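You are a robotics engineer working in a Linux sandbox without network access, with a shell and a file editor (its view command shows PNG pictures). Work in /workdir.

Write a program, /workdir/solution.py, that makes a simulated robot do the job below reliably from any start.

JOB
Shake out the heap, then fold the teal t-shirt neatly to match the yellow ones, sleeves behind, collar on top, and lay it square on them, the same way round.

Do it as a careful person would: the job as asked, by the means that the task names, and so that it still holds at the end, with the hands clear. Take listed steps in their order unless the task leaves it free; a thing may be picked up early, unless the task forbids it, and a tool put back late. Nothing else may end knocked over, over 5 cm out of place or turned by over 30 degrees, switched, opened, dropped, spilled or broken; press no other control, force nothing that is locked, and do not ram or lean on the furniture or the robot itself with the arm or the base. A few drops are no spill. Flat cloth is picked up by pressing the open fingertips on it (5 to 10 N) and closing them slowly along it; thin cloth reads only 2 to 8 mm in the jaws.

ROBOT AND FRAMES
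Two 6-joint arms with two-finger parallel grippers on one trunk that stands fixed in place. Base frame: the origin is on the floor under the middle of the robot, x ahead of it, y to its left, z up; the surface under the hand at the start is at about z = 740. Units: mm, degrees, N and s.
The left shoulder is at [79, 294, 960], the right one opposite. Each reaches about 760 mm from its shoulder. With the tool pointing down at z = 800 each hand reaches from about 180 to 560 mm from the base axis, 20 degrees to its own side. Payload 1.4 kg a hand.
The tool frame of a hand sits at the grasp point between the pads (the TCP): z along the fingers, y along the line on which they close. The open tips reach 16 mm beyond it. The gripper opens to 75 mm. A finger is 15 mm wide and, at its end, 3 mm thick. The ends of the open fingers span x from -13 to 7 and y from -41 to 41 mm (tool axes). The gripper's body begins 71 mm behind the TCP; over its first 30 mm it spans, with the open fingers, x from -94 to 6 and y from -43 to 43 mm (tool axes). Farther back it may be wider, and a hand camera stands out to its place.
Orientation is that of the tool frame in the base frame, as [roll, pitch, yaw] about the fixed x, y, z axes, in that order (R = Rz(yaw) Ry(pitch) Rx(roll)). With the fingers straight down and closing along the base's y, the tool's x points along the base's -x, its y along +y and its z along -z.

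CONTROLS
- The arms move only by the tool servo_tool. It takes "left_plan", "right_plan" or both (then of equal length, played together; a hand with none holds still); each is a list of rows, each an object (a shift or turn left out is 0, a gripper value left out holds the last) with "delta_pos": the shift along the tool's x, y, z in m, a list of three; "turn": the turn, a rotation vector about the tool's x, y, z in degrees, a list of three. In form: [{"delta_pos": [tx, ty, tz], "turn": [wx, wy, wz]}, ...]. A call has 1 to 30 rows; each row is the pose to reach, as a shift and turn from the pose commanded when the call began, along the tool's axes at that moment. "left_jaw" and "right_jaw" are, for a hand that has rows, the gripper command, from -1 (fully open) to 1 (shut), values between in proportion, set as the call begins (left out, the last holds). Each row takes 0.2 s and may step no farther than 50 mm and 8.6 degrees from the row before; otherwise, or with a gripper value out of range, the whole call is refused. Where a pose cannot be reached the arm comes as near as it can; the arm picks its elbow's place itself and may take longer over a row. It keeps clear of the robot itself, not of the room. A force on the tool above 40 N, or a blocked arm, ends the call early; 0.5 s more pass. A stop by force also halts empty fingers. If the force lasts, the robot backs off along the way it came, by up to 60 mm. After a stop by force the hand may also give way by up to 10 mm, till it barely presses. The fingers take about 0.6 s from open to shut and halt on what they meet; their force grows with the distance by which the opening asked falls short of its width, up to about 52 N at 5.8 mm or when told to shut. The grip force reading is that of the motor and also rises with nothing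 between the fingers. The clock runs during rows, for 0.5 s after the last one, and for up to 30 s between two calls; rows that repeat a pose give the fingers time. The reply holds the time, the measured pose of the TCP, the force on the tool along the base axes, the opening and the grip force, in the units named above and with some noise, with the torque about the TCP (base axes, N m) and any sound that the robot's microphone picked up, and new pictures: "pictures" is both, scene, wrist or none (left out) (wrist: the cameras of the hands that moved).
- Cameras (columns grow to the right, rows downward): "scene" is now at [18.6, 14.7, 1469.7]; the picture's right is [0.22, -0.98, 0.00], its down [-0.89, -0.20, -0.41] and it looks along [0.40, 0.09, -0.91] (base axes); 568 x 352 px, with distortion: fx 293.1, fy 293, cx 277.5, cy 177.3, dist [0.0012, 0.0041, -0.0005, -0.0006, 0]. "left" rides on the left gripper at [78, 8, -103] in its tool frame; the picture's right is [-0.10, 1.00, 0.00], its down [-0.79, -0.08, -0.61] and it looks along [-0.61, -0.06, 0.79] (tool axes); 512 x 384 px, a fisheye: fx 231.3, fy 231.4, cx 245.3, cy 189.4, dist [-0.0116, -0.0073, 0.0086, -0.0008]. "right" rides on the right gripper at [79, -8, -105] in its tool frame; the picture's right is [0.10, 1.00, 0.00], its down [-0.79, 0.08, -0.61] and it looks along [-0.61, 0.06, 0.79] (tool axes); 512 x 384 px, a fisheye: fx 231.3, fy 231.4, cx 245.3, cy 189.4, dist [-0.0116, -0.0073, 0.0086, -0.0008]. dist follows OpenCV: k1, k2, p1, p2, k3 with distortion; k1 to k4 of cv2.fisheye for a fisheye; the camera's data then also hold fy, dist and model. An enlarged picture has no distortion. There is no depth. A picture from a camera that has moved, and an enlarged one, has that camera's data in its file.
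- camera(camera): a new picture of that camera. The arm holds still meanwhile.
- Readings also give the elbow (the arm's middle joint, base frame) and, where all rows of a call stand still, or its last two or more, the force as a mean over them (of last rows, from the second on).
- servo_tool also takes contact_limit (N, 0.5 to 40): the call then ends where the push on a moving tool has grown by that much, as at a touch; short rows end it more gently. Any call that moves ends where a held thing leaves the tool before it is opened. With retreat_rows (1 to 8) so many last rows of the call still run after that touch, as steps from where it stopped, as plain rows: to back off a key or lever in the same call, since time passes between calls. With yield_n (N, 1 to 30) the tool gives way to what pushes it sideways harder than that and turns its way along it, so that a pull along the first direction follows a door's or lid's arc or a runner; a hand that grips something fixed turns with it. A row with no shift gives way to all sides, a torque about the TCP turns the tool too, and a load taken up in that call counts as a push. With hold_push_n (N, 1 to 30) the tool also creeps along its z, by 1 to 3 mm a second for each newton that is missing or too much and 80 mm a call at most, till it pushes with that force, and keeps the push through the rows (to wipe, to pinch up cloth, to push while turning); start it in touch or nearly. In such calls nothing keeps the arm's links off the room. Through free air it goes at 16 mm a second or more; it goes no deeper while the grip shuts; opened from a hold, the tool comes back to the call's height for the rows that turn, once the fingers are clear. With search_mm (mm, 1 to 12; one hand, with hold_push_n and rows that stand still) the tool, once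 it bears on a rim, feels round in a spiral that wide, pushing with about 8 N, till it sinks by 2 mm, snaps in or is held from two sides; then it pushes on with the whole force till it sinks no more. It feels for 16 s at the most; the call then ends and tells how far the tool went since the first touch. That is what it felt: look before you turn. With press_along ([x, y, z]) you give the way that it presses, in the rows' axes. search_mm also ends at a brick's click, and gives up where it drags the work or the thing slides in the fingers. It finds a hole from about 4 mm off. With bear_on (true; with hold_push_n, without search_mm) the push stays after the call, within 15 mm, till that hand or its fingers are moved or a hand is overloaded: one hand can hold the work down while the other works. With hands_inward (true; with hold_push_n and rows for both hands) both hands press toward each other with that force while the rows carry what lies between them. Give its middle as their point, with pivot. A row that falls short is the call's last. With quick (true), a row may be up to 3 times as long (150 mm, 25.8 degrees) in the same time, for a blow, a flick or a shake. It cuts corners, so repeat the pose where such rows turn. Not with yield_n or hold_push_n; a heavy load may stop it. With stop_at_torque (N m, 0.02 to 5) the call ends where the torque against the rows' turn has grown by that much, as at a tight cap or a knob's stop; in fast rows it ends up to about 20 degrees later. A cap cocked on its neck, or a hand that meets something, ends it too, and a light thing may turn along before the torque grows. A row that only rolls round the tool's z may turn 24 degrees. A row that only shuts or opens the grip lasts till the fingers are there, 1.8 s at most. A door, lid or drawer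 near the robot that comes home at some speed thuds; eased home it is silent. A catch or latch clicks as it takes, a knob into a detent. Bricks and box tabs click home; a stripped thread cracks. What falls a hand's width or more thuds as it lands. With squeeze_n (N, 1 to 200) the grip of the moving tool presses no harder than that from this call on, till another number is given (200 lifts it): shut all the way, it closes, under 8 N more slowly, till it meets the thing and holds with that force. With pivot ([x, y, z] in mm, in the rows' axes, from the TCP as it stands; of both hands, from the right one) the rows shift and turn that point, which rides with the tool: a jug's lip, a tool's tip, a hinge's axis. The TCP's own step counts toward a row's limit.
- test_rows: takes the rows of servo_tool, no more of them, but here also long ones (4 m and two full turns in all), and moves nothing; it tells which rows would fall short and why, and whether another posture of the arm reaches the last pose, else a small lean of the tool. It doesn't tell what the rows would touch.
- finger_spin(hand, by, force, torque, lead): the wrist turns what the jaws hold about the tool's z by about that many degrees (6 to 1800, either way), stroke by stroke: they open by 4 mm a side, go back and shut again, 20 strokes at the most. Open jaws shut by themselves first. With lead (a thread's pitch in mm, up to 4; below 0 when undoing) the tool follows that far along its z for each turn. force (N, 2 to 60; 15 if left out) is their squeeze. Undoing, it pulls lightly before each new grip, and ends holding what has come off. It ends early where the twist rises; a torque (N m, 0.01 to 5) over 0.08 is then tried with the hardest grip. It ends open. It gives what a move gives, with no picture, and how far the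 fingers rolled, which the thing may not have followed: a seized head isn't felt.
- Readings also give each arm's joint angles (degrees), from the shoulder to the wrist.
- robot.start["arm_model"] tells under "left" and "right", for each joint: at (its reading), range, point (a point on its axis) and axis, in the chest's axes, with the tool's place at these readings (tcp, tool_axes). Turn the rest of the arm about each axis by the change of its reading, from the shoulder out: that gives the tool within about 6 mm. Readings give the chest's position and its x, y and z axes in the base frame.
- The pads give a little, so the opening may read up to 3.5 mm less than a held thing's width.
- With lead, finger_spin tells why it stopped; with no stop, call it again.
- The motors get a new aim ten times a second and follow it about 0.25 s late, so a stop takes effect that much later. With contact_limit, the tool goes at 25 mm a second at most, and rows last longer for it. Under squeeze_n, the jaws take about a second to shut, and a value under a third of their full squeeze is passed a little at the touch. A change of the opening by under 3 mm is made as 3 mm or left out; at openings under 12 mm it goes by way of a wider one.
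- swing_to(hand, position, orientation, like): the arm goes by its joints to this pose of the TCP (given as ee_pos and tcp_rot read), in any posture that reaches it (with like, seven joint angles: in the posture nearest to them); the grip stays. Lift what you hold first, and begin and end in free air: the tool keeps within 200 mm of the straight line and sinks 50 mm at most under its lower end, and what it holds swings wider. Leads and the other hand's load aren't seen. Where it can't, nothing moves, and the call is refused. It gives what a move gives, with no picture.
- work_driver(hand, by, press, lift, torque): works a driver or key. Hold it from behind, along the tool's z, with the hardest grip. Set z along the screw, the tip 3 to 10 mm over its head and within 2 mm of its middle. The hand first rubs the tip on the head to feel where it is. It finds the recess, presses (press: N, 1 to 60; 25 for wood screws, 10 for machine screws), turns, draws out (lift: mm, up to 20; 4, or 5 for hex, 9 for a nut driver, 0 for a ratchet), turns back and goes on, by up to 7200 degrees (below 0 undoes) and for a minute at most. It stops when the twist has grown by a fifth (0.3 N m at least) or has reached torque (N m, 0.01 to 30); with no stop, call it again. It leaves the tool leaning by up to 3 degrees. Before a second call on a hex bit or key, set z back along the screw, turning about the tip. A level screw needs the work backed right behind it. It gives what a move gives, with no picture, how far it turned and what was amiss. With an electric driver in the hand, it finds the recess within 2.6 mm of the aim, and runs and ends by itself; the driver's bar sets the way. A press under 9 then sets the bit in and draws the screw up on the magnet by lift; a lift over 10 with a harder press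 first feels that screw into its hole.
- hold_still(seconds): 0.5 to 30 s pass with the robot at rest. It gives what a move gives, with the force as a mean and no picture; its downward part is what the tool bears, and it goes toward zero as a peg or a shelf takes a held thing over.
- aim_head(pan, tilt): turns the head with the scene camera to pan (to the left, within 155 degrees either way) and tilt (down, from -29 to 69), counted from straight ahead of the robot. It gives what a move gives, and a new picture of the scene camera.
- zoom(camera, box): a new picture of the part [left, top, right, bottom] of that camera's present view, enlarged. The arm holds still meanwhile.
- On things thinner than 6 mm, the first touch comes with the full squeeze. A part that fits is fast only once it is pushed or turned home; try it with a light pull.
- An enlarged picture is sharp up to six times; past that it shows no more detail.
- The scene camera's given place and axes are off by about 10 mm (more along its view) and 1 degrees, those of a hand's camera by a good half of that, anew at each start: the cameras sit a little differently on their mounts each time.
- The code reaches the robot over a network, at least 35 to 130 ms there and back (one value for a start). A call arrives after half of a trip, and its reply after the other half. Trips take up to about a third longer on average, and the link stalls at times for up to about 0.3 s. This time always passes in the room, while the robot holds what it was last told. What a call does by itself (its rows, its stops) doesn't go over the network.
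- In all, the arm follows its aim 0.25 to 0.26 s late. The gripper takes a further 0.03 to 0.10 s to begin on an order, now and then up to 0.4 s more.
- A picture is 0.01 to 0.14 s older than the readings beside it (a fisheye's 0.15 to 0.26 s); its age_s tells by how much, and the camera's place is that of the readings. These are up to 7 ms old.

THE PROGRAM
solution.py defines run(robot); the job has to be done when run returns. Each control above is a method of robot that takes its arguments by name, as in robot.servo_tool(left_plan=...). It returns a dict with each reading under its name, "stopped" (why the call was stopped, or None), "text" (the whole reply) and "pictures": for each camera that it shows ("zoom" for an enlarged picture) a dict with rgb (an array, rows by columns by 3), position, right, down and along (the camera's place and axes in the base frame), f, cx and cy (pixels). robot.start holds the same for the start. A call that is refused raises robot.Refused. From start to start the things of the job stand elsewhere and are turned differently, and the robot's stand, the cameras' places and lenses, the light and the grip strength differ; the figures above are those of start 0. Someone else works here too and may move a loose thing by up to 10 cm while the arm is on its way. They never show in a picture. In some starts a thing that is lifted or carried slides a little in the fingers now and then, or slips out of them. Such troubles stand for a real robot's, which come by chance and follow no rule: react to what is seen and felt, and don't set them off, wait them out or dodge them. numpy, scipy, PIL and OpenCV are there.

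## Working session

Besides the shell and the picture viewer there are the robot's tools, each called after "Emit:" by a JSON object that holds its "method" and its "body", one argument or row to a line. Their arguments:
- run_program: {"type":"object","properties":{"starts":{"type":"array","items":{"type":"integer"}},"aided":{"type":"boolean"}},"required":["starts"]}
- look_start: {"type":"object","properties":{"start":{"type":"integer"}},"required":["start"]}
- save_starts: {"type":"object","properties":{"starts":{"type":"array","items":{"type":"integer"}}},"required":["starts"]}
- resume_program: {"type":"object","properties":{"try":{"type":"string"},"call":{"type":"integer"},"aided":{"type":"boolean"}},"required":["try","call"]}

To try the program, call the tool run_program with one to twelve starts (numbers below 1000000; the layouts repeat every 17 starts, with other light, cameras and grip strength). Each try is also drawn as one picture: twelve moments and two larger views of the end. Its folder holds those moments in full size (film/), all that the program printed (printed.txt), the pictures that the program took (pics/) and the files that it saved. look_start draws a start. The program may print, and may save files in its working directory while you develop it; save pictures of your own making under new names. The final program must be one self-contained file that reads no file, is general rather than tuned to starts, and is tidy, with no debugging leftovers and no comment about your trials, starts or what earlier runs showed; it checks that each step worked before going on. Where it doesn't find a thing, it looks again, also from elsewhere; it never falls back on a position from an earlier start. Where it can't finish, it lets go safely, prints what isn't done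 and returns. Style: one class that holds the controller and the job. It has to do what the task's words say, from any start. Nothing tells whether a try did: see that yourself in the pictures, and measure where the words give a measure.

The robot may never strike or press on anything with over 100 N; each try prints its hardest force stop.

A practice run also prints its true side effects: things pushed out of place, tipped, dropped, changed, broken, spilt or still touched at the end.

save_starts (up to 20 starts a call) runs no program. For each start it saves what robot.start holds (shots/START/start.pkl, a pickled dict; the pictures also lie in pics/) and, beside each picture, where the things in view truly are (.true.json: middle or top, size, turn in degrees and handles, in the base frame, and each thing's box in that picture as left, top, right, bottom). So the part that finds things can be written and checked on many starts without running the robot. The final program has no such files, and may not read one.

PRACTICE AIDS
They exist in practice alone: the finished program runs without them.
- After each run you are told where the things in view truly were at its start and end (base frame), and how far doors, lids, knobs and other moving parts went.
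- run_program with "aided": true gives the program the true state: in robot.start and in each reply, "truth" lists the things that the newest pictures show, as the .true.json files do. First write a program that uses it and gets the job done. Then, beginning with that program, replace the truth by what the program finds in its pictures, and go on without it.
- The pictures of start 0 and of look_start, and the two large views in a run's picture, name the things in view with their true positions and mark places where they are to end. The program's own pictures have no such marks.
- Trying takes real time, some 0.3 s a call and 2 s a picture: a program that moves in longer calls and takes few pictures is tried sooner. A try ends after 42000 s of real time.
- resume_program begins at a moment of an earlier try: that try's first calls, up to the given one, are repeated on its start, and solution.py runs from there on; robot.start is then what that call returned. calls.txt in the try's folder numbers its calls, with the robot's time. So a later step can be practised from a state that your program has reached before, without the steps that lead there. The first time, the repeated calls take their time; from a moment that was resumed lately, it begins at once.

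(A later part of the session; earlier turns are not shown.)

```bash
cd /workdir/f; cat c_see.py
```

```text
    # ------------------------------------------------------------------ seeing

    def calibrate_head(self):
        """Find how the head camera sits on its mount from the edges of the robot's own base plate."""
        corners = np.array([[PLATE_FRONT, -PLATE_HALF, PLATE_TOP], [PLATE_FRONT, PLATE_HALF, PLATE_TOP],
                            [PLATE_BACK, PLATE_HALF, PLATE_TOP], [PLATE_BACK, -PLATE_HALF, PLATE_TOP]])
        sides = [(corners[i], corners[(i + 1) % 4], n) for i, n in enumerate((90, 40, 90, 40))]
        rim = np.vstack([np.linspace(a, b, n + 2)[1:-1] for a, b, n in sides])
        forward = np.vstack([np.tile((b - a) / length_of(b - a), (n, 1)) for a, b, n in sides])

        def edge_points(view, reach):
            pixels = project(view, rim)
            along = project(view, rim + forward) - pixels
            normal = along[:, ::-1] * [-1, 1] / length_of(along)[:, None]
            offsets = np.arange(-reach - 3, reach + 3.1, 0.25)
            probe = (pixels[:, None] + normal[:, None] * offsets[:, None]).astype(np.float32)
            green = cv2.GaussianBlur(view["rgb"][..., 1].astype(np.float32), (0, 0), 0.7)
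            line = cv2.remap(green, probe[..., 0], probe[..., 1], cv2.INTER_CUBIC, borderMode=cv2.BORDER_REPLICATE)
            rise = (line[:, 16:-8] - line[:, 8:-16]) * (line[:, 24:] > 1.5 * line[:, :-24] + 10)
            best = rise.argmax(1)
            found = pixels + normal * offsets[12 + best][:, None]
            good = (rise.max(1) > 12) & (best > 0) & (best < rise.shape[1] - 1)
            good &= ((found > 5) & (found < np.array(green.shape[::-1]) - 6)).all(1)
            return view, rim[good], found[good], normal[good]

        def misfit(mount, seen):
            gaps = [((project(mounted(view, mount), points) - found) * normal).sum(1)
                    for view, points, found, normal in seen]
            return np.concatenate(gaps + [0.3 * mount / [1, 1, 1, 10, 10, 15]])

        pictures = []
        for glances in (((-35, 64), (45, 64), (8, 69)), ((-60, 69), (70, 69), (0, 69))):
            for pan, tilt in glances:
                self.reply = self.robot.aim_head(pan=pan, tilt=tilt)
                pictures.append(self.reply["pictures"]["scene"])
            mount = np.zeros(6)
            for reach in (26, 12, 5, 2):
                seen = [edge_points(mounted(picture, mount), reach) for picture in pictures]
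                fit = least_squares(misfit, mount, args=(seen,), loss="cauchy", f_scale=reach / 6,
                                    x_scale=[1, 1, 1, 10, 10, 10])
                mount = fit.x
            if (np.abs(fit.fun) < 0.7).sum() >= 120:
                self.mounts["scene"], self.head = mount, mounted(pictures[-1], mount)
                return
        raise RuntimeError("the base plate was not seen well enough to calibrate the head camera")

    def calibrate_hand(self, hand):
        """Find how a hand's camera sits on its mount from where it sees the open fingertips."""
        picture, (tip, rot) = self.robot.camera(camera=hand)["pictures"][hand], self.measured(hand)
        half = self.reply[hand + "_width"] / 2 + 1.5
        corners = np.array([tip + rot @ [10.0, side * half, -1.0] for side in (-1, 1)])
        shade = np.log(picture["rgb"].max(-1).astype(np.float32) + 10)
        found = []
        for side, (u, v) in zip((-1, 1), project(mounted(picture, np.zeros(6)), corners).astype(int)):
            wedge = np.array([[-2, 0], [2, 0], [15, 18], [-4.5, 18]]) * [side, 1] + [16, 8]
            pattern = cv2.fillPoly(np.ones((25 * 4, 33 * 4), np.float32), [np.int32(wedge * 4 + 2)], 0)
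            pattern = cv2.GaussianBlur(cv2.resize(pattern, (33, 25), interpolation=cv2.INTER_AREA), (0, 0), 0.7)
            score = cv2.matchTemplate(shade[v - 45:v + 55, u - 50:u + 50], pattern, cv2.TM_CCOEFF_NORMED)
            if score.max() < 0.7:
                return
            peak = np.maximum(score - score.max() + 0.02, 0)
            found.append(np.array(ndimage.center_of_mass(peak))[::-1] + [u - 50 + 16, v - 45 + 8])

        def misfit(mount):
            gaps = project(mounted(picture, mount), corners) - found
            return np.r_[gaps.ravel(), 0.5 * mount / [0.6, 0.6, 0.6, 6, 6, 6]]

        fit = least_squares(misfit, np.zeros(6))
        if fit.cost < 4:
            self.mounts[hand] = fit.x

    def find_table(self):
        """The table's far, right and near edges, as offsets along its own axes."""
        depths, sides = np.arange(60.0, 860, 2), np.arange(-520.0, 560, 2)

        def slopes(angle):
            flat = np.stack(np.meshgrid(depths, sides, indexing="ij"), -1) @ axes_of(angle).T
            colour = sample(self.head, at(flat, 0)).astype(np.float32) + 1
            bare = (colour.min(-1) > 0.62 * colour.max(-1)) & (colour.max(-1) > 40) & (flat[..., 0] > 195)
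            bare = cv2.erode(bare.astype(np.uint8), np.ones((9, 9), np.uint8))
            gray = cv2.GaussianBlur(np.log(colour[..., 0]), (0, 0), 1.0)
            return bare, [np.clip(slope, -0.015, 0.015) * bare for slope in np.gradient(gray)]

        def far_edge(angle):
            darker = -slopes(angle)[1][0][:, sides > -200].mean(1) * (depths > 520)
            return darker.max(), angle, depths[darker.argmax()]

        angle = max(far_edge(a) for a in np.arange(-30, 31, 2.0))[1]
        _, angle, self.table_far = max(far_edge(a) for a in angle + np.arange(-1.5, 1.6, 0.5))
        self.table_axes, (bare, (deeper, leftward)) = axes_of(angle), slopes(angle)
        top = (depths > self.table_far - 380) & (depths < self.table_far - 10)
        self.table_right = sides[(leftward[top].mean(0) * (sides < 50)).argmax()]
        within = sides > self.table_right
        front = np.abs(deeper[:, within]).sum(1) / (bare[:, within].sum(1) + 60)
        front *= (depths < self.table_far - 480) & (depths > self.table_far - 540)
        self.table_near = depths[front.argmax()] if front.max() > 0.004 else self.table_far - 520

    def on_table(self):
        depth, side = np.moveaxis(MAP @ self.table_axes, -1, 0)
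        return (depth > self.table_near - 30) & (depth < self.table_far + 5) & (side > self.table_right - 60)

    def face(self, spot):
        """Turn the head to a spot on the table."""
        tilt = np.degrees(np.arctan2(self.head["eye"][2] - TABLE, length_of(spot)))
        self.reply = self.robot.aim_head(pan=round(heading(spot)), tilt=round(min(tilt + 4, 69)))
        self.head = mounted(self.reply["pictures"]["scene"], self.mounts["scene"])

    def cloth_cells(self, rgb):
        return ndimage.binary_fill_holes(largest(teal(rgb) & self.on_table()))

    def pile_cells(self, rgb):
        return ndimage.binary_fill_holes(largest(yellow(rgb) & self.on_table() & ~self.cloth_cells(rgb)))

    def search(self, name, cells_of, height, spot):
        """The cells of the map that show a thing; the head looks at the spot first, then all over the table."""
        for index, place in enumerate((spot, np.array([330.0, 520.0]), np.array([400.0, -200.0]))):
            if index:
                self.park(place)
            self.face(place)
            cells = cells_of(sample(self.head, at(MAP, height)))
            if area_of(cells) > 5000:
                return cells
        raise RuntimeError(f"the {name} is not in view")

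    def enlarge(self, points):
        """An enlarged picture from the head camera that shows these points."""
        pixels, size = project(self.head, points), np.array(self.head["rgb"].shape[1::-1])
        low, high = np.clip(pixels.min(0), 0, size - 20), np.clip(pixels.max(0), 20, size)
        reply = self.robot.zoom(camera="scene", box=[int(edge) for edge in (*low, *high)])
        return mounted(reply["pictures"]["zoom"], self.mounts["scene"])

    def hidden_cells(self, height):
        """The cells of the map that the base plate and the left arm hide from the head."""
        eye = self.head["eye"]
        over = MAP + (eye[:2] - MAP) * (PLATE_TOP - TABLE - height) / (eye[2] - TABLE - height)
        hidden = (over[..., 0] < PLATE_FRONT + 3) & (np.abs(over[..., 1]) < PLATE_HALF + 3)
        for middle, radius in zip(*self.shadows("left", *self.command["left"], height)):
            hidden |= length_of(MAP - middle) < radius
        return hidden

    def top_view(self, low, high, height):
        """The table between two corners as seen from above, on the map's grid, and which cells are hidden."""
        view = self.enlarge(at([(x, y) for x in (low[0], high[0]) for y in (low[1], high[1])], height))
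        rgb = sample(view, at(MAP, height))
        return rgb, self.hidden_cells(height) | (rgb.max(-1) == 0)

    def see_cloth(self, height=CLOTH, spot=AHEAD):
        """The teal cloth from above: its colours, its cells and the points of its visible outline."""
        rough = MAP[self.search("teal t-shirt", self.cloth_cells, height, spot)]
        if rough[:, 1].max() > 430:
            self.park(rough.mean(0))
            rough = MAP[self.search("teal t-shirt", self.cloth_cells, height, rough.mean(0))]
        rgb, hidden = self.top_view(rough.min(0) - 25, rough.max(0) + 25, height)
        cells = ndimage.binary_dilation(self.cloth_cells(rgb), np.ones((3, 3)))
        if area_of(cells & ~hidden) < 3000:
            raise RuntimeError("the teal t-shirt is hidden")
        self.rim_distance = CELL * (ndimage.distance_transform_edt(~cells) - ndimage.distance_transform_edt(cells))
        self.hidden = ndimage.binary_dilation(self.hidden_cells(height), iterations=4)
        self.bare = (self.rim_distance > 12) & self.on_table() & ~self.hidden
        return rgb, cells, rim_of(cells, hidden | (MAP @ self.table_axes[:, 1] < self.table_right + 10))

    @staticmethod
    def find_print(rgb, cells):
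        """The pose of the shirt's chest by its print, and the marks that were seen (pattern, base); or None."""
        inner = ndimage.binary_erosion(cells, iterations=3)
        moon = largest(yellow(rgb) & inner)
        if area_of(moon) < 0.5 * MOON_AREA:
            return None
        red = rgb[..., 0].astype(float)
        white = (red > 2.2 * np.median(red[inner]) + 15) & inner & ~ndimage.binary_dilation(moon, iterations=2)
        labels, count = ndimage.label(white)
        stars = np.array([MAP[labels == i].mean(0) for i in range(1, count + 1) if 45 < area_of(labels == i) < 450])
        centre, marks = MAP[moon].mean(0), None
        for star in stars:
            angle = heading(star - centre) - heading(PRINT[1] - PRINT[0])
            gaps = length_of((centre + (PRINT[1:] - PRINT[0]) @ axes_of(angle).T)[:, None] - stars)
            seen = gaps.min(1) < 14
            if seen[0] and seen.sum() > (1 if marks is None else len(marks[0]) - 1):
                marks = PRINT[np.r_[True, seen]], np.vstack([centre, stars[gaps.argmin(1)[seen]]])
        if marks is None:
            return None
        own, found = ((points - points.mean(0)) @ [1, 1j] for points in marks)
        angle = np.angle(np.vdot(own, found), deg=True)
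        return np.r_[marks[1].mean(0) + axes_of(angle) @ (MIDDLE - marks[0].mean(0)), angle, 0, 0], marks

    def match_outline(self):
        """The pose in which the most of the pattern's outline runs along the cloth's."""
        def features(distance):
            near = np.exp(-((distance / 12) ** 2)) / (4 * CELL)
            return np.dstack([*(near * slope for slope in np.gradient(distance)), 0.35 * (distance < 0)])

        cloth = np.pad(features(self.rim_distance[::4, ::4]), ((52, 52), (52, 52), (0, 0))).astype(np.float32)
        grid = np.stack(np.meshgrid(*[np.arange(-52, 53) * 4 * CELL] * 2, indexing="ij"), -1)
        matches = []
        for angle in range(-180, 180, 5):
            distance = outside(PATTERN, grid.reshape(-1, 2) @ axes_of(angle) + MIDDLE).reshape(grid.shape[:2])
            score = cv2.matchTemplate(cloth, features(distance).astype(np.float32), cv2.TM_CCORR)
            matches.append((score.max(), *MAP[::4, ::4].reshape(-1, 2)[score.argmax()], angle, 0, 0))
        return np.array(max(matches)[1:])

    @staticmethod
    def fit_shirt(rim, pose, marks=None, halved=False):
        """Fit the pattern to the outline and to the marks of the print.

        Returns the pose, how far each point of the outline lies outside the pattern and, for a
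        halved shirt, the crease's u at the right and the left edge of the chest.
        """
        own, found = np.zeros((2, 0, 2)) if marks is None else marks
        start = np.r_[pose, [np.percentile(to_pattern(pose, rim)[:, 0], 10)] * (2 if halved else 0)]

        def gaps(values):
            points = to_pattern(values[:5], rim)
            beyond = outside(PATTERN, points)
            if halved:
                crease = values[5] + (values[6] - values[5]) * (points[:, 1] / PILE_HALF[1] + 1) / 2
                beyond = np.maximum(beyond, crease - points[:, 0])
            return beyond

        def misfit(values, scale):
            return np.r_[np.arctan(gaps(values) / scale) * (40 / len(rim)) ** 0.5, values[3:5] / 2.5,
                         (to_base(values[:5], own) - found).ravel() / 2.5, (values[5:] - start[5:]) / 100]

        values = start
        for scale in (12.0, 4.0):
            values = least_squares(misfit, values, args=(scale,)).x
        return values[:5], gaps(values), values[5:]

    def locate(self, hand):
        """How the fingertips truly lie against their reading: a shift and a turn, or None if it can't be told.

        The cloth's outline in the hand's picture is matched to the head camera's last map of it.
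        """
        view, tip = mounted(self.reply["pictures"][hand], self.mounts[hand]), self.measured(hand)[0]
        cloth = ndimage.binary_fill_holes(ndimage.binary_opening(teal(view["rgb"]), np.ones((5, 5))))
        red = cv2.GaussianBlur(view["rgb"][..., 0].astype(np.float32), (0, 0), 0.8)
        rows, columns = (index[::3] for index in np.nonzero(cloth & ~ndimage.binary_erosion(cloth)))
        if len(rows) < 40:
            return None
        slopes = np.gradient(cv2.GaussianBlur(cloth.astype(np.float32), (0, 0), 2))
        inward = np.stack([slope[rows, columns] for slope in slopes[::-1]], 1)
        inward /= length_of(inward)[:, None] + 1e-6
        pixels, offsets = np.c_[columns, rows], np.arange(-3, 6.1, 0.5)
        probe = (pixels[:, None] - inward[:, None] * offsets[:, None]).astype(np.float32)
        line = cv2.remap(red, probe[..., 0], probe[..., 1], cv2.INTER_LINEAR)
        rise = np.maximum(np.gradient(line, axis=1), 0) ** 2 + 1e-6
        pixels = pixels - inward * ((rise * offsets).sum(1) / rise.sum(1))[:, None]
        rays = fisheye_rays(view, pixels[line[:, -1] > 1.5 * line[:, 0] + 25])
        rays = rays[rays[:, 2] < -0.25]
        if len(rays) < 40:
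            return None

        def gaps(error):
            turn = Rotation.from_rotvec(error[3:], degrees=True)
            eye, seen = tip + error[:3] + turn.apply(view["eye"] - tip), turn.apply(rays)
            reach = (TABLE + CLOTH - eye[2]) / np.minimum(seen[:, 2], -0.05)
            return read_map(self.rim_distance, eye[:2] + seen[:, :2] * reach[:, None]) / (1 + (reach / 300) ** 2)

        def misfit(error, scale):
            return np.r_[np.arctan(gaps(error) / scale) * (30 / len(rays)) ** 0.5, error / [7, 7, 4, 2.5, 2.5, 3]]

        error = np.zeros(6)
        for scale in (8.0, 3.0, 1.5):
            error = least_squares(misfit, error, args=(scale,), x_scale=[3, 3, 3, 1, 1, 1]).x
        return error if (np.abs(gaps(error)) < 2.5).mean() > 0.4 and length_of(error[:3]) < 30 else None
```

```bash
cd /workdir/f; cat d_cloth.py
```

```text
    # ------------------------------------------------------------------ handling cloth

    def take_aim(self, hand, goal, seen):
        """From just above a goal: that goal as the arm will read it, with the fingertips level.

        seen is the hand's error as its camera shows it, or None; the joints' offsets are learnt from it.
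        """
        (tip, rot), model = goal, error_model(hand, *self.measured(hand))
        if seen is None:
            seen = model @ self.offsets[hand]
        else:
            trust = 1 / np.array([3, 3, 3, 0.7, 0.7, 0.7])
            rows = np.vstack([model * trust[:, None], np.diag(1 / JOINT_PLAY)])
            self.offsets[hand] = np.linalg.lstsq(rows, np.r_[seen * trust, np.zeros(6)], rcond=None)[0]
        slope = Rotation.from_rotvec(seen[3:], degrees=True).apply(self.measured(hand)[1][:, 1])[2]
        turn = np.cross(rot[:, 1], UP) * np.clip(rot[2, 1] - slope, -0.07, 0.07)
        level = Rotation.from_rotvec(turn).as_matrix() @ rot
        return tip - seen[:3], level if posture(hand, tip, level[None])[0][0] > 1 else rot

    def pinch(self, aims, opening):
        """Press the open fingertips on the cloth and close them along it; a hand that misses tries again."""
        for attempt in range(3):
            for rise in (10.0, 2.0):
                routes = {hand: [(tip + rise * UP + (self.command[hand][0] - self.measured(hand)[0]) * [1, 1, 0], rot)]
                          for hand, (tip, rot) in aims.items()}
                self.move(routes, step=25, opening=opening)
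            for hand, (tip, rot) in aims.items():
                shift, turn = self.give(hand, 9 + 3 * attempt)
                lag = np.clip(self.measured(hand)[0][2] - tip[2] - 2, 0, 20)
                routes[hand] = [(self.command[hand][0] - lag * UP + shift, turn @ rot)]
            self.move(routes, step=10)
            self.holding.update(aims)
            self.jaws(aims, 0)
            sunk = {hand: max(tip[2] - self.measured(hand)[0][2], 0) for hand, (tip, _) in aims.items()}
            self.move({hand: [(tip + 2 * UP, rot)] for hand, (tip, rot) in aims.items()}, step=25)
            aims = {hand: (tip - sunk[hand] * UP, rot) for hand, (tip, rot) in aims.items() if not self.holds(hand)}
            if not aims:
                return
            opening += 8
            self.move({hand: [(tip + 25 * UP, rot)] for hand, (tip, rot) in aims.items()}, opening=opening)
        raise RuntimeError("the fingers closed on nothing")

    def pick_up(self, poses, opening, folded=False):
        """Follow a plan's approach and pinch the cloth where it ends; returns the rest of the plan.

        The rounded rim of folded cloth doesn't tell where the hands are.
        """
        self.lifts += 1
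        self.move({hand: route[:3] for hand, route in poses.items()}, opening=opening, rest=2, pictures="both")
        self.head = mounted(self.reply["pictures"]["scene"], self.mounts["scene"])
        if area_of(largest(teal(sample(self.head, at(MAP, CLOTH))) & self.bare)) > 2500:
            raise RuntimeError("the t-shirt was moved while the hands were on their way")
        flat = not folded and self.stack is None
        self.pinch({hand: self.take_aim(hand, route[3], self.locate(hand) if flat else None)
                    for hand, route in poses.items()}, opening)
        self.stack = None
        return part(poses, 4, None)

    def check_hold(self):
        if not all(self.holds(hand) for hand in self.holding):
            raise RuntimeError("the cloth slipped out of the fingers")

    def carry(self, poses):
        self.move({hand: self.as_read(hand, route) for hand, route in poses.items()}, step=30)
        self.check_hold()

    def shake(self, stroke):
        held, drops = {hand: self.command[hand] for hand in self.holding}, (stroke, 0) * 3 + (0,)
        self.play({hand: [(tip - drop * UP, rot) for drop in drops] for hand, (tip, rot) in held.items()}, quick=True)
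        self.check_hold()

    def put_down(self, poses):
        """Lead the cloth along a plan, let go of it and follow the plan's retreat."""
        self.carry(part(poses, 0, -3))
        self.jaws(poses, 35)
        self.holding.clear()
        self.let_go_at = np.mean([self.command[hand][0][:2] for hand in poses], axis=0)
        with suppress(RuntimeError):  # parking takes over where the retreat falls short
            self.move({hand: self.as_read(hand, route[-3:-2]) + route[-2:] for hand, route in poses.items()})
        self.park()

    @staticmethod
    def lay_path(end, course, top):
        """The places and heights through which a grip lays cloth of about this length out behind itself."""
        shares = ((1, 1.03), (0.9, 0.88), (0.62, 0.62), (0.35, 0.37), (0.12, 0.14))
        return [(end - back * top * unit(course), up * top) for back, up in shares] + [(end, 9.0)]

    # ------------------------------------------------------------------ shaking out

    def misplaced(self, points):
        """How far points of the cloth would lie off the table, under the base plate or on the pile."""
        depth, side = np.moveaxis(points @ self.table_axes, -1, 0)
        on_pile = (PILE_HALF + 15 - np.abs(to_own(self.pile, points))).min(-1)
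        off = [self.table_near + 20 - depth, depth - self.table_far + 20, self.table_right + 35 - side]
        return np.max([*off, 195 - points[..., 0], points[..., 1] - self.home[1] - 150, on_pile], axis=0).clip(0)

    def choose_lay(self, offsets, drape, straight):
        """Where hanging cloth is best laid out: the place where the grips' middle ends, and the course to it.

        drape is the cloth's outline as it hangs (across, down), and offsets are the grips' places across.
        """
        top = drape[:, 1].max() + 12
        ends = MAP[80:390:12, 140:640:16].reshape(-1, 2)
        options = []
        for course in straight + np.arange(-30, 31, 10.0):
            points = ends[:, None] + (drape[:, ::-1] * [-1, 1]) @ axes_of(course).T
            cost = 6 * self.misplaced(points).mean(1) + 0.1 * length_of(points.mean(1) - [410, 20])
            for hand, offset in offsets.items():
                for height in (0, top):
                    tips = ends + axes_of(course) @ [-height, offset]
                    reach = np.interp(height, [250, 420, 540, 570], [640, 570, 440, 380])
                    beyond = [length_of(tips - SHOULDER[hand][:2]) - reach, 5 * (215 - tips[:, 0]),
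                              250 - length_of(tips - SHOULDER[OTHER[hand]][:2]),
                              tips @ self.table_axes[:, 0] - self.table_far + 45]
                    cost += 3 * np.max(beyond, axis=0).clip(0) + (height == 0) * self.misplaced(tips)
            options.append((cost.min() + ((course - straight) / 10) ** 2, ends[cost.argmin()], course))
        return min(options, key=lambda option: option[0])[1:]

    def spread(self, drape, sense=1):
        """Lay the hanging cloth out on the free part of the table.

        One hand goes to its other side; two go away from the robot (sense 1) or toward it (-1).
        """
        tips = {hand: self.command[hand][0] + self.error(hand, *self.command[hand]) for hand in sorted(self.holding)}
        middle, first, both = np.mean(list(tips.values()), axis=0), min(tips), len(tips) > 1
        half, straight = length_of(tips[first] - middle), 90 * (1 - sense if both else -SIDE[first])
        end, course = self.choose_lay({hand: sense * SIDE[hand] * half for hand in tips}, drape * [sense, 1], straight)
        turn = (course - straight) * both
        path = [(place, turn, height) for place, height in self.lay_path(end, course, drape[:, 1].max() + 12)]
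        path.insert(0, ((middle[:2] + path[0][0]) / 2, turn / 2, path[0][2]))
        self.lay_loosely(path, half)

    def lay_out(self):
        """Spread the cloth that hangs from one hand, or lower it in a heap while the pile is in the way."""
        if self.pile_away():
            self.lay_loosely([(self.pile[:2] - [50, 280], 0, height) for height in (540, 350, 150, 60)], 0)
        else:
            self.spread(CONE)

    def lay_loosely(self, path, half_span):
        tracks = {hand: self.loose_track(path, SIDE[hand] * half_span) for hand in sorted(self.holding)}
        self.put_down(self.plan({hand: self.retreat(hand, track) for hand, track in tracks.items()}, apart=75)[0])

    @staticmethod
    def loose_track(path, offset):
        """A grip's track, so far to the left of a path of (middle, turn, height), with its orientation left free."""
        return [way(at(middle + offset * unit(turn + 90), height), turn + 90, tilt_play=35, roll_play=35)
                for middle, turn, height in path]

    def ground(self, seen):
        """Where cloth lies that the head sees in line with a place on the table: there, or nearer on the pile."""
        nearer = seen + (self.head["eye"][:2] - seen) * PILE_HEIGHT / (self.head["eye"][2] - TABLE)
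        return at(nearer, PILE_HEIGHT) if outside(PILE, to_own(self.pile, [nearer])) < 8 else at(seen, 0)

    def plan_lift(self, grips, drape, span=0.0):
        """Plan to pinch the cloth at these places and to let it hang in front of the robot, the grips so far apart."""
        first, top = np.mean(list(grips.values()), axis=0), drape[:, 1].max() + 12
        across = grips["left"] - grips["right"] if span else np.zeros(2)
        turn = wrap(heading(across) - 90) if span else 0
        hanging = np.array([400.0, 90.0 * np.mean([SIDE[hand] for hand in grips])])
        path = [(first + (hanging - first) * s, turn * (1 - s), height)
                for s, height in ((0, 90), (0.2, 0.5 * top), (0.6, 0.8 * top), (1, top))]
        tracks = {}
        for hand, grip in grips.items():
            tracks[hand] = self.approach(hand, [way(self.ground(grip), turn + 90, 40 if span else None, roll_play=1),
                                                *self.loose_track(path[:2], SIDE[hand] * length_of(across) / 2),
                                                *self.loose_track(path[2:], SIDE[hand] * span / 2)])
        return self.plan(tracks, apart=75)

    def lift_and_shake(self, poses):
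        self.carry(self.pick_up(poses, 32))
        self.shake(80)

    def let_go(self):
        """Open the jaws and take the hands aside; cloth that is held in the air is first laid out by one hand."""
        aloft = [hand for hand in sorted(self.holding) if self.holds(hand) and self.command[hand][0][2] > TABLE + 70]
        others, self.holding = [hand for hand in HANDS if hand not in aloft[:1]], set(aloft[:1])
        self.jaws(others, 45)
        self.park(hands=others)
        if aloft:
            self.lay_out()

    def print_faces_robot(self):
        """Whether the head sees the print on the t-shirt that hangs between the hands."""
        left, right = (self.command[hand][0] for hand in HANDS)
        self.face((left + right)[:2] * 0.75)
        sheet = np.linspace(left, right, 150) - np.arange(0, left[2] - TABLE, 2.0)[:, None, None] * UP
        rgb = sample(self.enlarge(sheet.reshape(-1, 3)), sheet)
        cloth = ndimage.binary_closing(teal(rgb), iterations=14)
        return largest(yellow(rgb) & cloth).sum() > 100

    @staticmethod
    def corners_of(cells):
        """Places to pinch just inside the cloth's two ends, and at its corner that lies farthest from their line."""
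        points = MAP[cells & (MAP[..., 0] > 195)]
        hull = cv2.convexHull(points.astype(np.float32))[:, 0]
        spans = length_of(hull[:, None] - hull)
        first, second = hull[list(np.unravel_index(spans.argmax(), spans.shape))]
        third = hull[np.abs((hull - first) @ unit(heading(second - first) + 90)).argmax()]
        return [points[length_of(points - tip) < 36].mean(0) for tip in (first, second, third)]

    def draw_out(self, corners):
        """Hang the cloth from a corner other than the last, and lay it out at length; a sleeve or the hem trails."""
        options = []
        for corner in corners:
            for hand in HANDS:
                poses, cost = self.plan_lift({hand: corner}, CONE)
                options.append((cost + 60 * (length_of(corner - self.let_go_at) < 90) + 40 * (hand == "right"), poses))
        self.lift_and_shake(min(options, key=lambda option: option[0])[1])
        self.lay_out()

    def stretch_out(self, ends):
        """Hang the cloth taut from both ends, which leaves it with a single fold."""
        grips = dict(zip(HANDS, sorted(ends, key=lambda end: -end[1])))
        span = min(length_of(ends[0] - ends[1]) + 80, 490)
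        drape = along_outline(np.array([[-span / 2 - 20, 0], [span / 2 + 20, 0], [140, 320], [-140, 320]]), 80)
        self.lift_and_shake(self.plan_lift(grips, drape, span)[0])
        self.spread(drape, -1)

    def corner_gap(self, pose, grips):
        """How far the cloth's visible outline is from the pattern's, near the worst of these points of the pattern."""
        outline = along_outline(PATTERN, 10)
        gaps = np.minimum(np.abs(read_map(self.rim_distance, to_base(pose, outline))), 35)
        gaps *= 1 - read_map(self.hidden.astype(float), to_base(pose, outline))
        return max(gaps[length_of(outline - grip) < 65].mean() for grip in grips)

    def on_cloth(self, places):
        """The nearest places at which both fingertips come down on the cloth."""
        inner = MAP[(self.rim_distance < -16) & (MAP[..., 0] > 205)]
        return np.array([inner[length_of(inner - place).argmin()] for place in places])

    def change_hands(self, drape, span):
        """Turn the hanging shirt about: lay its held edge down end on, and take each corner with the other hand."""
        top, end = drape[:, 1].max() + 12, np.array([400.0, -25.0])
        path = [(end + [0, left], turn, share * top)
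                for left, turn, share in ((35, 45, 1), (85, 90, 0.9), (135, 90, 0.73), (160, 90, 0.55))]
        self.lay_loosely(path + [(place, 90, height) for place, height in self.lay_path(end, -90, 160)], span / 2)
        self.see_cloth()
        grips = self.on_cloth(end + np.outer([span / 2, -span / 2], unit(0)))
        self.lift_and_shake(self.plan_lift(dict(zip(HANDS, grips)), drape, span)[0])

    def open_out(self, pose, face_up, nearly_open):
        """Hang the shirt from its shoulders or its hem, or else from one side, and lay it face up.

        False if none of these edges lies free.
        """
        edges = [(SHOULDER_GRIP * [[1, 1], [1, -1]], 1), (HEM_GRIP * [[1, 1], [1, -1]], -1)]
        if not nearly_open:
            edges += [(np.array([HEM_GRIP, SHOULDER_GRIP]) * [1, side], 0) for side in (1, -1)]
        options = []
        for grips, sense in edges:
            places = self.on_cloth(to_base(pose, grips))
            gap = max(self.corner_gap(pose, grips), *length_of(places - to_base(pose, grips)) / 1.5)
            span = length_of(places[0] - places[1]) + 10
            for order in (1, -1):
                (left, right), drape = places[::order], drape_from(grips[::order])
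                if gap < (35 if face_up and nearly_open else 20) and left[1] > right[1] - 60:
                    poses, cost = self.plan_lift({"left": left, "right": right}, drape, span)
                    detour = not sense or face_up and order < 0
                    if cost < 200:
                        options.append((cost + 8 * gap + 200 * detour, poses, drape, span, sense))
        if options:
            _, poses, drape, span, sense = min(options, key=lambda option: option[0])
            self.lift_and_shake(poses)
            facing = 1 if self.print_faces_robot() else -1
            if facing == -sense:
                self.change_hands(drape, span)
            self.spread(drape, sense or facing)
        return bool(options)

    def lies_open(self, pose, leeway):
        limits = ((HEM_GRIP, 14), (WAIST_GRIP - [40, 0], 9))
        return all(self.corner_gap(pose, grip * [[1, 1], [1, -1]]) < limit + leeway for grip, limit in limits)

    def clear_pile(self):
        """Take a shirt that has to be folded anew off the pile, and the pile out of the way."""
        if self.stack is not None:
            self.return_pile()
            middle = MAP[self.see_cloth(spot=self.pile[:2])[1]].mean(0)
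            self.draw_out(middle + np.array([[65, 50], [65, -50]]) @ axes_of(self.pile[2]).T)
        elif self.pile_away():
            cells = self.see_cloth()[1]
            if area_of(outside(PILE, to_own(self.pile, MAP[cells])) < -10) > 1000:
                self.draw_out(self.corners_of(cells))
        self.return_pile()

    def shake_out(self):
        """Shake the shirt out till it lies open and face up within reach; returns the plan for halving it."""
        self.clear_pile()
        openings, stretched = 0, False
        while self.lifts < MOST_LIFTS:
            rgb, cells, rim = self.see_cloth()
            share = area_of(cells) / AREA
            if share > (0.46 if stretched else 0.66):
                found = self.find_print(rgb, cells)
                pose = self.fit_shirt(rim, *(found or [self.match_outline()]))[0]
                if found and share > 0.79 and self.lies_open(pose, 11 * openings):
                    poses, cost = self.plan_halving(pose)
                    if cost < 160:
                        return poses
                if openings < 4 and self.open_out(pose, bool(found), share > 0.73):
                    openings, stretched = openings + 1, False
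                    continue
            *ends, side_corner = self.corners_of(cells)
            corners = [side_corner] if stretched else ends
            openings, stretched = 0, not stretched and length_of(ends[0] - ends[1]) > 350
            (self.stretch_out if stretched else self.draw_out)(corners)
            self.return_pile()
        raise RuntimeError("the t-shirt would not lie open")
```

```bash
cd /workdir/f; cat e_pile.py g_job.py
```

```text
    # ------------------------------------------------------------------ the pile

    def fit_pile(self, rgb, cells, hidden):
        """The middle of the top yellow shirt and the heading of its collar, and the share of its outline that fits."""
        rim, seen = rim_of(cells, hidden), MAP[cells][::40]
        arcs = [96, 0] - np.arange(48, 78, 2.0)[:, None, None] * unit(np.linspace(-55, 55, 23))

        def misfit(pose, scale):
            beyond = np.maximum(outside(PILE, to_own(pose, seen)) - 10, 0)
            return np.r_[np.arctan(outside(PILE, to_own(pose, rim)) / scale), beyond / 20]

        def collar(pose):
            shade = np.median(read_map(np.log(rgb[..., 0] + 5.0), arcs @ axes_of(pose[2]).T + pose[:2]), axis=1)
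            return ((shade[:-6] + shade[6:]) / 2 - shade[3:-3]).max()

        fits = []
        for angle in range(-180, 180, 45) if self.pile is None else self.pile[2] + np.array([-35, 0, 35]):
            pose = np.r_[seen.mean(0) + 10 * unit(angle), angle]
            for scale in (15.0, 4.0):
                fit = least_squares(misfit, pose, args=(scale,), max_nfev=15)
                pose = fit.x
            fits.append((fit.cost / (len(rim) + 1) - 3 * collar(pose), pose[0], pose[1], wrap(pose[2])))
        pose = np.array(min(fits)[1:])
        return pose, (np.abs(outside(PILE, to_own(pose, rim))) < 6).sum() * 3 * CELL / 700

    def see_pile(self, spot):
        """Find the bare pile, which is expected near a spot."""
        for _ in range(2):
            spot = MAP[self.search("yellow pile", self.pile_cells, PILE_HEIGHT - 4, spot)].mean(0)
            self.park(spot)
            self.face(spot)
            rgb, hidden = self.top_view(spot - 190, spot + 190, PILE_HEIGHT - 4)
            cells = self.pile_cells(rgb)
            pile, share = self.fit_pile(rgb, cells, hidden | teal(rgb)) if cells.any() else (None, 0)
            if share > 0.4:
                self.pile = pile
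                return
        raise RuntimeError("the yellow pile was not seen clearly")

    def see_stack(self, expected):
        """Find the pile by the outline of the t-shirt that lies on it."""
        self.park(expected[:2])
        rim = self.see_cloth(STACK_HEIGHT, expected[:2])[2]

        def misfit(pile, scale):
            gaps = outside(self.stack, to_own(pile, rim))
            return np.r_[np.arctan(gaps / scale), np.maximum(gaps - 10, 0) / 15, (pile - expected) / [25, 25, 10]]

        self.pile = expected
        for scale in (20.0, 5.0):
            self.pile = least_squares(misfit, self.pile, args=(scale,)).x

    def pile_away(self):
        return length_of(self.pile[:2] - self.home[:2]) > 45 or abs(wrap(self.pile[2] - self.home[2])) > 25

    def pile_strayed(self):
        """Whether the head's last picture shows yellow cloth well off the pile's known place."""
        seen = MAP[self.pile_cells(sample(self.head, at(MAP, PILE_HEIGHT - 15)))]
        return area_of(outside(PILE, to_own(self.pile, seen)) > 35) > 1500

    def slide_pile(self, goal):
        """Slide the bare pile with the left hand's open fingertips pressed lightly on its middle."""
        change = np.r_[goal[:2] - self.pile[:2], 1.15 * wrap(goal[2] - self.pile[2])]
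        change[:2] += 22 * unit(heading(change)) + [9, 0]  # the soft arm trails its command
        stages = np.linspace(self.pile, self.pile + change, 2 + int(length_of(change[:2]) / 70))
        track = [way(at(pile[:2] - 5 * unit(pile[2]), PILE_HEIGHT + 1), pile[2], None, 0, 15, 1) for pile in stages]
        poses = self.plan_visit({"left": track})[0]["left"]
        self.move({"left": poses[:3]}, opening=75, pictures="scene")
        self.head = mounted(self.reply["pictures"]["scene"], self.mounts["scene"])
        if self.pile_strayed():
            raise RuntimeError("the pile was moved while the hand was on its way")
        self.move({"left": poses[3:4]}, step=12)
        shift, turn = self.give("left", 7)
        shift -= np.clip(self.measured("left")[0][2] - poses[3][0][2], 0, 10) * UP
        pressed = [(tip + shift, turn @ rot) for tip, rot in poses[3:-3]]
        self.move({"left": pressed[:1]}, step=6)
        self.move({"left": pressed[1:]}, step=22)
        tip = self.measured("left")[0]
        self.move({"left": [(tip + 5 * UP, poses[-4][1]), (tip + 60 * UP, poses[-3][1])]})
        self.park(goal[:2])
        self.see_pile(goal[:2])

    def undone(self, pile):
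        return amiss(pile, self.home) + 3 * cramped(pile)

    def pushes_home(self, pile):
        """For each bend, the pushes from the right, the near and the far side that get the pile nearest home."""
        side, bend = (grid.ravel() for grid in np.meshgrid([90, 0, 180], np.linspace(-1, 1, 31) * MOST_BEND))
        way_home = self.home[:2] + cramped(self.home) * unit(self.home[2]) - pile[..., :2]
        wished = wrap(heading(way_home) - pile[..., 2] - side - bend * length_of(way_home) / 2)
        slant = np.clip(wished, -MOST_SLANT, MOST_SLANT)
        length = np.maximum(length_of(way_home) * np.cos(np.radians(wished - slant)), 8)
        return np.stack(np.broadcast_arrays(side, slant, length, length * bend), -1)

    def effort(self, pile, push):
        """The risk in a push, weighed as mm left undone."""
        side, slant, length, turn = np.moveaxis(push, -1, 0)
        start, end = pile[..., :2] - 155 * unit(pile[..., 2] + side), pushed(pile, push)
        awkward = np.max([length_of(start - SHOULDER["left"][:2]) - 485, 240 - start[..., 0], 2 * cramped(end),
                          (start[..., 1] - 330) * (side == 0),
                          end[..., :2] @ self.table_axes[:, 0] + 160 - self.table_far], axis=0)
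        return 3 + 3 * (side != 90) + 0.02 * length + 0.3 * turn**2 / length + (slant / 5) ** 2 + awkward / 2

    def best_push(self, pile):
        """The first of the one or two pushes that leave the least undone, and how much that is with their effort."""
        grid = np.meshgrid([90, 0, 180], 0, np.arange(20, 400, 15), np.linspace(-1, 1, 13) * MOST_BEND)
        first = np.vstack([np.stack([*grid[:3], grid[2] * grid[3]], -1).reshape(-1, 4), self.pushes_home(pile)])
        between = pushed(pile, first)[:, None]
        second = self.pushes_home(between)
        after_one, after_two = (np.hypot(self.undone(end), 10) for end in (between, pushed(between, second)))
        cost = np.minimum(after_one, after_two + self.effort(between, second)).min(1) + self.effort(pile, first)
        return first[cost.argmin()], cost.min()

    def plan_push(self, push):
        """Plan a push low on the pile's side, with both fingertips of the left hand or else side on with shut jaws."""
        side, slant, length, turn = push
        depth, plans = PILE_HALF[int(side == 90)] + 10, []
        offset = np.clip(-depth * np.tan(np.radians(slant)) - 8000 * np.radians(turn) / length, -50, 50)
        stages = [(0, 32, 10), (0, 6, 10), *((share, 0, 10) for share in np.linspace(0, 1, 2 + int(length / 35))[1:])]
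        for opening in (75, 0):
            track = []
            for share, back, height in (*stages, (1, 30, 22)):
                pile = pushed(self.pile, push * [1, 1, share * (1 + 8 / length * (not opening)), share])
                tip = at(pile[:2] + axes_of(pile[2] + side) @ [-depth - back, offset], height)
                if opening:
                    track.append(way(tip, pile[2] + side + 180, 3, -15, 8, 4, period=360))
                else:
                    track.append(way(tip, pile[2] + side - 90, 15, 0, 20, 6, roll=40))
            poses, cost = self.plan_visit({"left": track})
            plans.append((cost + 40 * (not opening), poses["left"], opening))
        return min(plans, key=lambda plan: plan[0])

    def push_pile(self, push):
        """Push the pile by its side, below the t-shirt that lies on it; a long push ends early, for a new look."""
        if push[2] > (200 if push[0] == 90 else 130):
            push = push * [1, 1, 0.6, 0.6]
        cost, poses, opening = self.plan_push(push)
        if cost > 250:
            raise RuntimeError("the left hand cannot get at the pile's side")
        self.move({"left": self.as_read("left", poses[:3])}, opening=opening)
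        for pose in poses[3:-3]:
            self.glide(pose)
        self.move({"left": poses[-3:-2]})
        self.see_stack(pushed(self.pile, push))

    def fetch_pile(self, shirt):
        """Slide the pile next to the halved shirt, where both hands reach it."""
        untouched = self.pile is self.home
        self.see_pile(self.pile[:2])
        if untouched:
            self.home = self.pile
        stage = np.array([445, shirt[1] + 390, 7])
        for _ in range(3):
            if length_of(self.pile[:2] - stage[:2]) > 28 or abs(self.pile[2] - stage[2]) > 8:
                self.slide_pile(stage)
        self.park()

    def return_pile(self):
        for near in (22, 22, 22, 25, 28, 32, 36, 40):
            if self.undone(self.pile) < near or self.stack is None and amiss(self.pile, self.home) < near:
                break
            if self.stack is None:
                self.see_pile(self.pile[:2])
                self.slide_pile(self.home)
                continue
            push, left = self.best_push(self.pile)
            if left > self.undone(self.pile):
                break
            self.push_pile(push)
        self.park()

    # ------------------------------------------------------------------ folding

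    def plan_halving(self, pose):
        """Plan to lift the open shirt along its waist and to lay it down with the lower half underneath."""
        edge = (self.table_right + 120 - 375 * self.table_axes[0, 1]) / self.table_axes[1, 1]
        goal = np.array([375, max(-130, edge - 90), 55, 0, 0])
        first, end = to_base(pose, WAIST_GRIP * [1, 0]), to_base(goal, WAIST_GRIP * [1, 0])
        lay, turn = self.lay_path(end, goal[2] + 180, 250), wrap(pose[2] - goal[2])
        path = [(first, turn, height) for height in (70, 170, 280)]
        path += [(first + (lay[0][0] - first) * s, turn * (1 - s), 260) for s in (1 / 3, 2 / 3)]
        path += [(place, 0, height) for place, height in lay]
        tracks = {}
        for hand in HANDS:
            waist = np.linspace(to_base(pose, WAIST_GRIP * [1, SIDE[hand]]), first, 50)
            grip = waist[np.argmax(read_map(self.rim_distance, waist) < -14)]
            tracks[hand] = [way(at(grip, 0), pose[2] + 90, 6, roll_play=1)]
            for place, turn, height in path:
                across = goal[2] + turn + 90
                tip = at(place + SIDE[hand] * (length_of(grip - first) + 3) * unit(across), height)
                tracks[hand].append(way(tip, across, 12, roll_play=40 if height > 20 else 12))
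        return self.plan_visit(tracks)

    def halve(self, poses):
        poses = self.pick_up(poses, 30)
        self.carry(part(poses, 0, 3))
        self.shake(40)
        self.put_down(part(poses, 3, None))

    def see_halved(self):
        """The shirt's pose and its crease, if it lies halved with its chest on top; else None."""
        rgb, cells, rim = self.see_cloth(2 * CLOTH)
        found = self.find_print(rgb, cells)
        if found is None or not 0.4 < area_of(cells) / AREA < 0.62:
            return None
        pose, gaps, crease = self.fit_shirt(rim, *found, halved=True)
        return (pose, crease) if np.abs(crease - WAIST_GRIP[0] + 3).max() < 22 and gaps.max() < 45 else None

    def plan_laying(self, pose, crease):
        """Plan to lift the halved shirt along its left crease and to lay it to and fro on the pile."""
        ends = {"right": crease[1] + 20, "left": FAR_GRIP}
        middle, pile = np.mean(list(ends.values())), self.pile
        first, ahead = to_base(pose, (middle, SIDE_CREASE)), middle - (crease.mean() + SHOULDER_LINE) / 2
        lay = []
        for across, height, share in TO_AND_FRO:
            corner = pile[:2] + axes_of(pile[2]) @ [ahead + LEAD * share, -PILE_HALF[1]]
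            place = corner + (across + PILE_HALF[1]) * unit(pile[2] + 90 + TWIST * share)
            lay.append((place, pile[2] + TWIST * share + LAST_TWIST * (1 - share), PILE_HEIGHT + height))
        start, turn = lay[0][0], wrap(lay[0][1] - pose[2])
        path = [(first, pose[2], height) for height in (70, 180, 320)]
        path += [(first + (start - first) * s, pose[2] + turn * s, 380) for s in (1 / 3, 2 / 3)]
        tracks = {}
        for hand, level, first_tilt, tilt, play in (("right", -6, 35, 28, 8), ("left", 1, -12, -5, 12)):
            tracks[hand] = [way(at(to_base(pose, (ends[hand], SIDE_CREASE)), level), pose[2], 8, first_tilt, 3, 1)]
            for place, angle, height in path + lay:
                tip = at(place + (ends[hand] - middle + STRETCH * SIDE[hand]) * unit(angle), height)
                tracks[hand].append(way(tip, angle, 12, tilt, play, 40 if height > PILE_HEIGHT + 30 else 20))
        return self.plan_visit(tracks)

    def lay_on_pile(self, pose, crease):
        """Lay the halved shirt on the pile so that both of its sides end underneath."""
        poses, cost = self.plan_laying(pose, crease)
        if cost > 250:
            raise RuntimeError("the hands cannot both reach the pile")
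        poses = self.pick_up(poses, 60, folded=True)
        for start, stop in ((0, 6), (6, 9)):
            self.carry(part(poses, start, stop))
            self.reply = self.robot.hold_still(seconds=1.5)  # the cloth comes to rest before each stroke
        self.put_down(part(poses, 9, None))

    def pat_down(self):
        """Press the bulging fold at the near edge of the laid shirt flat, with the left hand's open fingertips."""
        track = [way(at(self.pile[:2] + axes_of(self.pile[2]) @ spot, PILE_HEIGHT + rise), self.pile[2] + yaw, 6, 0, 12, 2)
                 for *spot, yaw in PATS for rise in (55, 8, 55)]
        poses = self.plan_visit({"left": track})[0]["left"]
        self.move({"left": self.as_read("left", poses[:3])}, opening=75)
        for index, pose in enumerate(poses[3:-3]):
            self.glide(pose)
            if index % 3 == 1:
                (tip, rot), (shift, turn) = self.command["left"], self.give("left", 6)
                self.move({"left": [(tip + shift, turn @ rot)]}, step=8)
        self.park()

    def inspect(self):
        """Note what is amiss with the t-shirt on the pile."""
        if self.stack is not None:
            self.see_stack(self.pile)
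        rgb, cells, rim = self.see_cloth(STACK_HEIGHT, self.pile[:2])
        outline = to_own(self.pile, rim)
        if (np.abs(outline) > PILE_HALF + 45).any():
            self.stack, self.faults = None, ["the t-shirt does not lie folded on the pile"]
            return
        least, low, high, most = np.percentile(outline, [0, 10, 90, 100], axis=0)
        found, collar, skew = self.find_print(rgb, cells), 0, 0
        if found and len(found[1][0]) == len(PRINT):
            collar, skew = to_own(self.pile, to_base(found[0], (SHOULDER_LINE, 0)))[1], wrap(found[0][2] - self.pile[2])
        moon = area_of(yellow(rgb) & ndimage.binary_erosion(cells, iterations=3))
        allowed = [22, 15]  # lengthwise, the collar's tips and the slanting view add to what sticks out
        checks = {
            "the t-shirt is off the pile's edges": np.abs([-least, -low, high, most] - PILE_HALF).max() > 25,
            "the t-shirt is not the pile's size": np.abs(high - low - 3 - 2 * PILE_HALF).max() > 25,
            "a part of the t-shirt sticks out": (np.maximum(low - least, most - high) > allowed).any(),
            "the t-shirt's chest is not smooth": moon < 0.82 * MOON_AREA,
            "the collar is not square in the middle": abs(collar) > 22 or abs(skew) > 10,
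            "the pile has shifted under the t-shirt": self.pile_strayed(),
        }
        self.stack, self.faults = outline[::2], [fault for fault, seen in checks.items() if seen]

    # ------------------------------------------------------------------ the job

    def get_ready(self):
        self.jaws(HANDS, 75)
        for hand in HANDS:
            self.calibrate_hand(hand)
        self.park()
        self.calibrate_head()
        self.find_table()
        self.see_pile(np.array([400.0, 400.0]))
        self.home = self.pile
        self.park()

    def fold_and_lay(self):
        """One go at the job, from however the t-shirt lies."""
        halved = self.see_halved()
        if halved is None:
            self.halve(self.shake_out())
            halved = self.see_halved()
        if halved is not None:
            self.fetch_pile(halved[0])
            halved = self.see_halved()
        if halved is None:
            raise RuntimeError("the t-shirt does not lie evenly halved")
        self.lay_on_pile(*halved)
        self.pat_down()

    def attempt(self, step, tries=1):
        """Whether a step works within so many tries; after each that fails the hands let go safely."""
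        for _ in range(tries):
            try:
                step()
                return True
            except (RuntimeError, self.robot.Refused) as trouble:
                print("Trouble:", trouble)
            for _ in range(3):
                with suppress(RuntimeError, self.robot.Refused):
                    self.let_go()
                    break
        return False

    def job(self):
        if self.attempt(self.get_ready, 2):
            for _ in range(MOST_GOES):
                self.attempt(self.fold_and_lay)
                self.attempt(self.inspect, 2)
                if not self.faults or self.lifts + LIFTS_TO_REFOLD * (self.stack is not None) >= MOST_LIFTS:
                    break
                print("Not yet right:", "; ".join(self.faults))
            if not self.attempt(self.return_pile, 3) or self.pile_away():
                self.faults.append("the pile is not back in its place")
        print("Not done: " + "; ".join(self.faults) if self.faults else "The t-shirt lies folded on the pile.")


def run(robot):
    ShirtFolder(robot).job()
```

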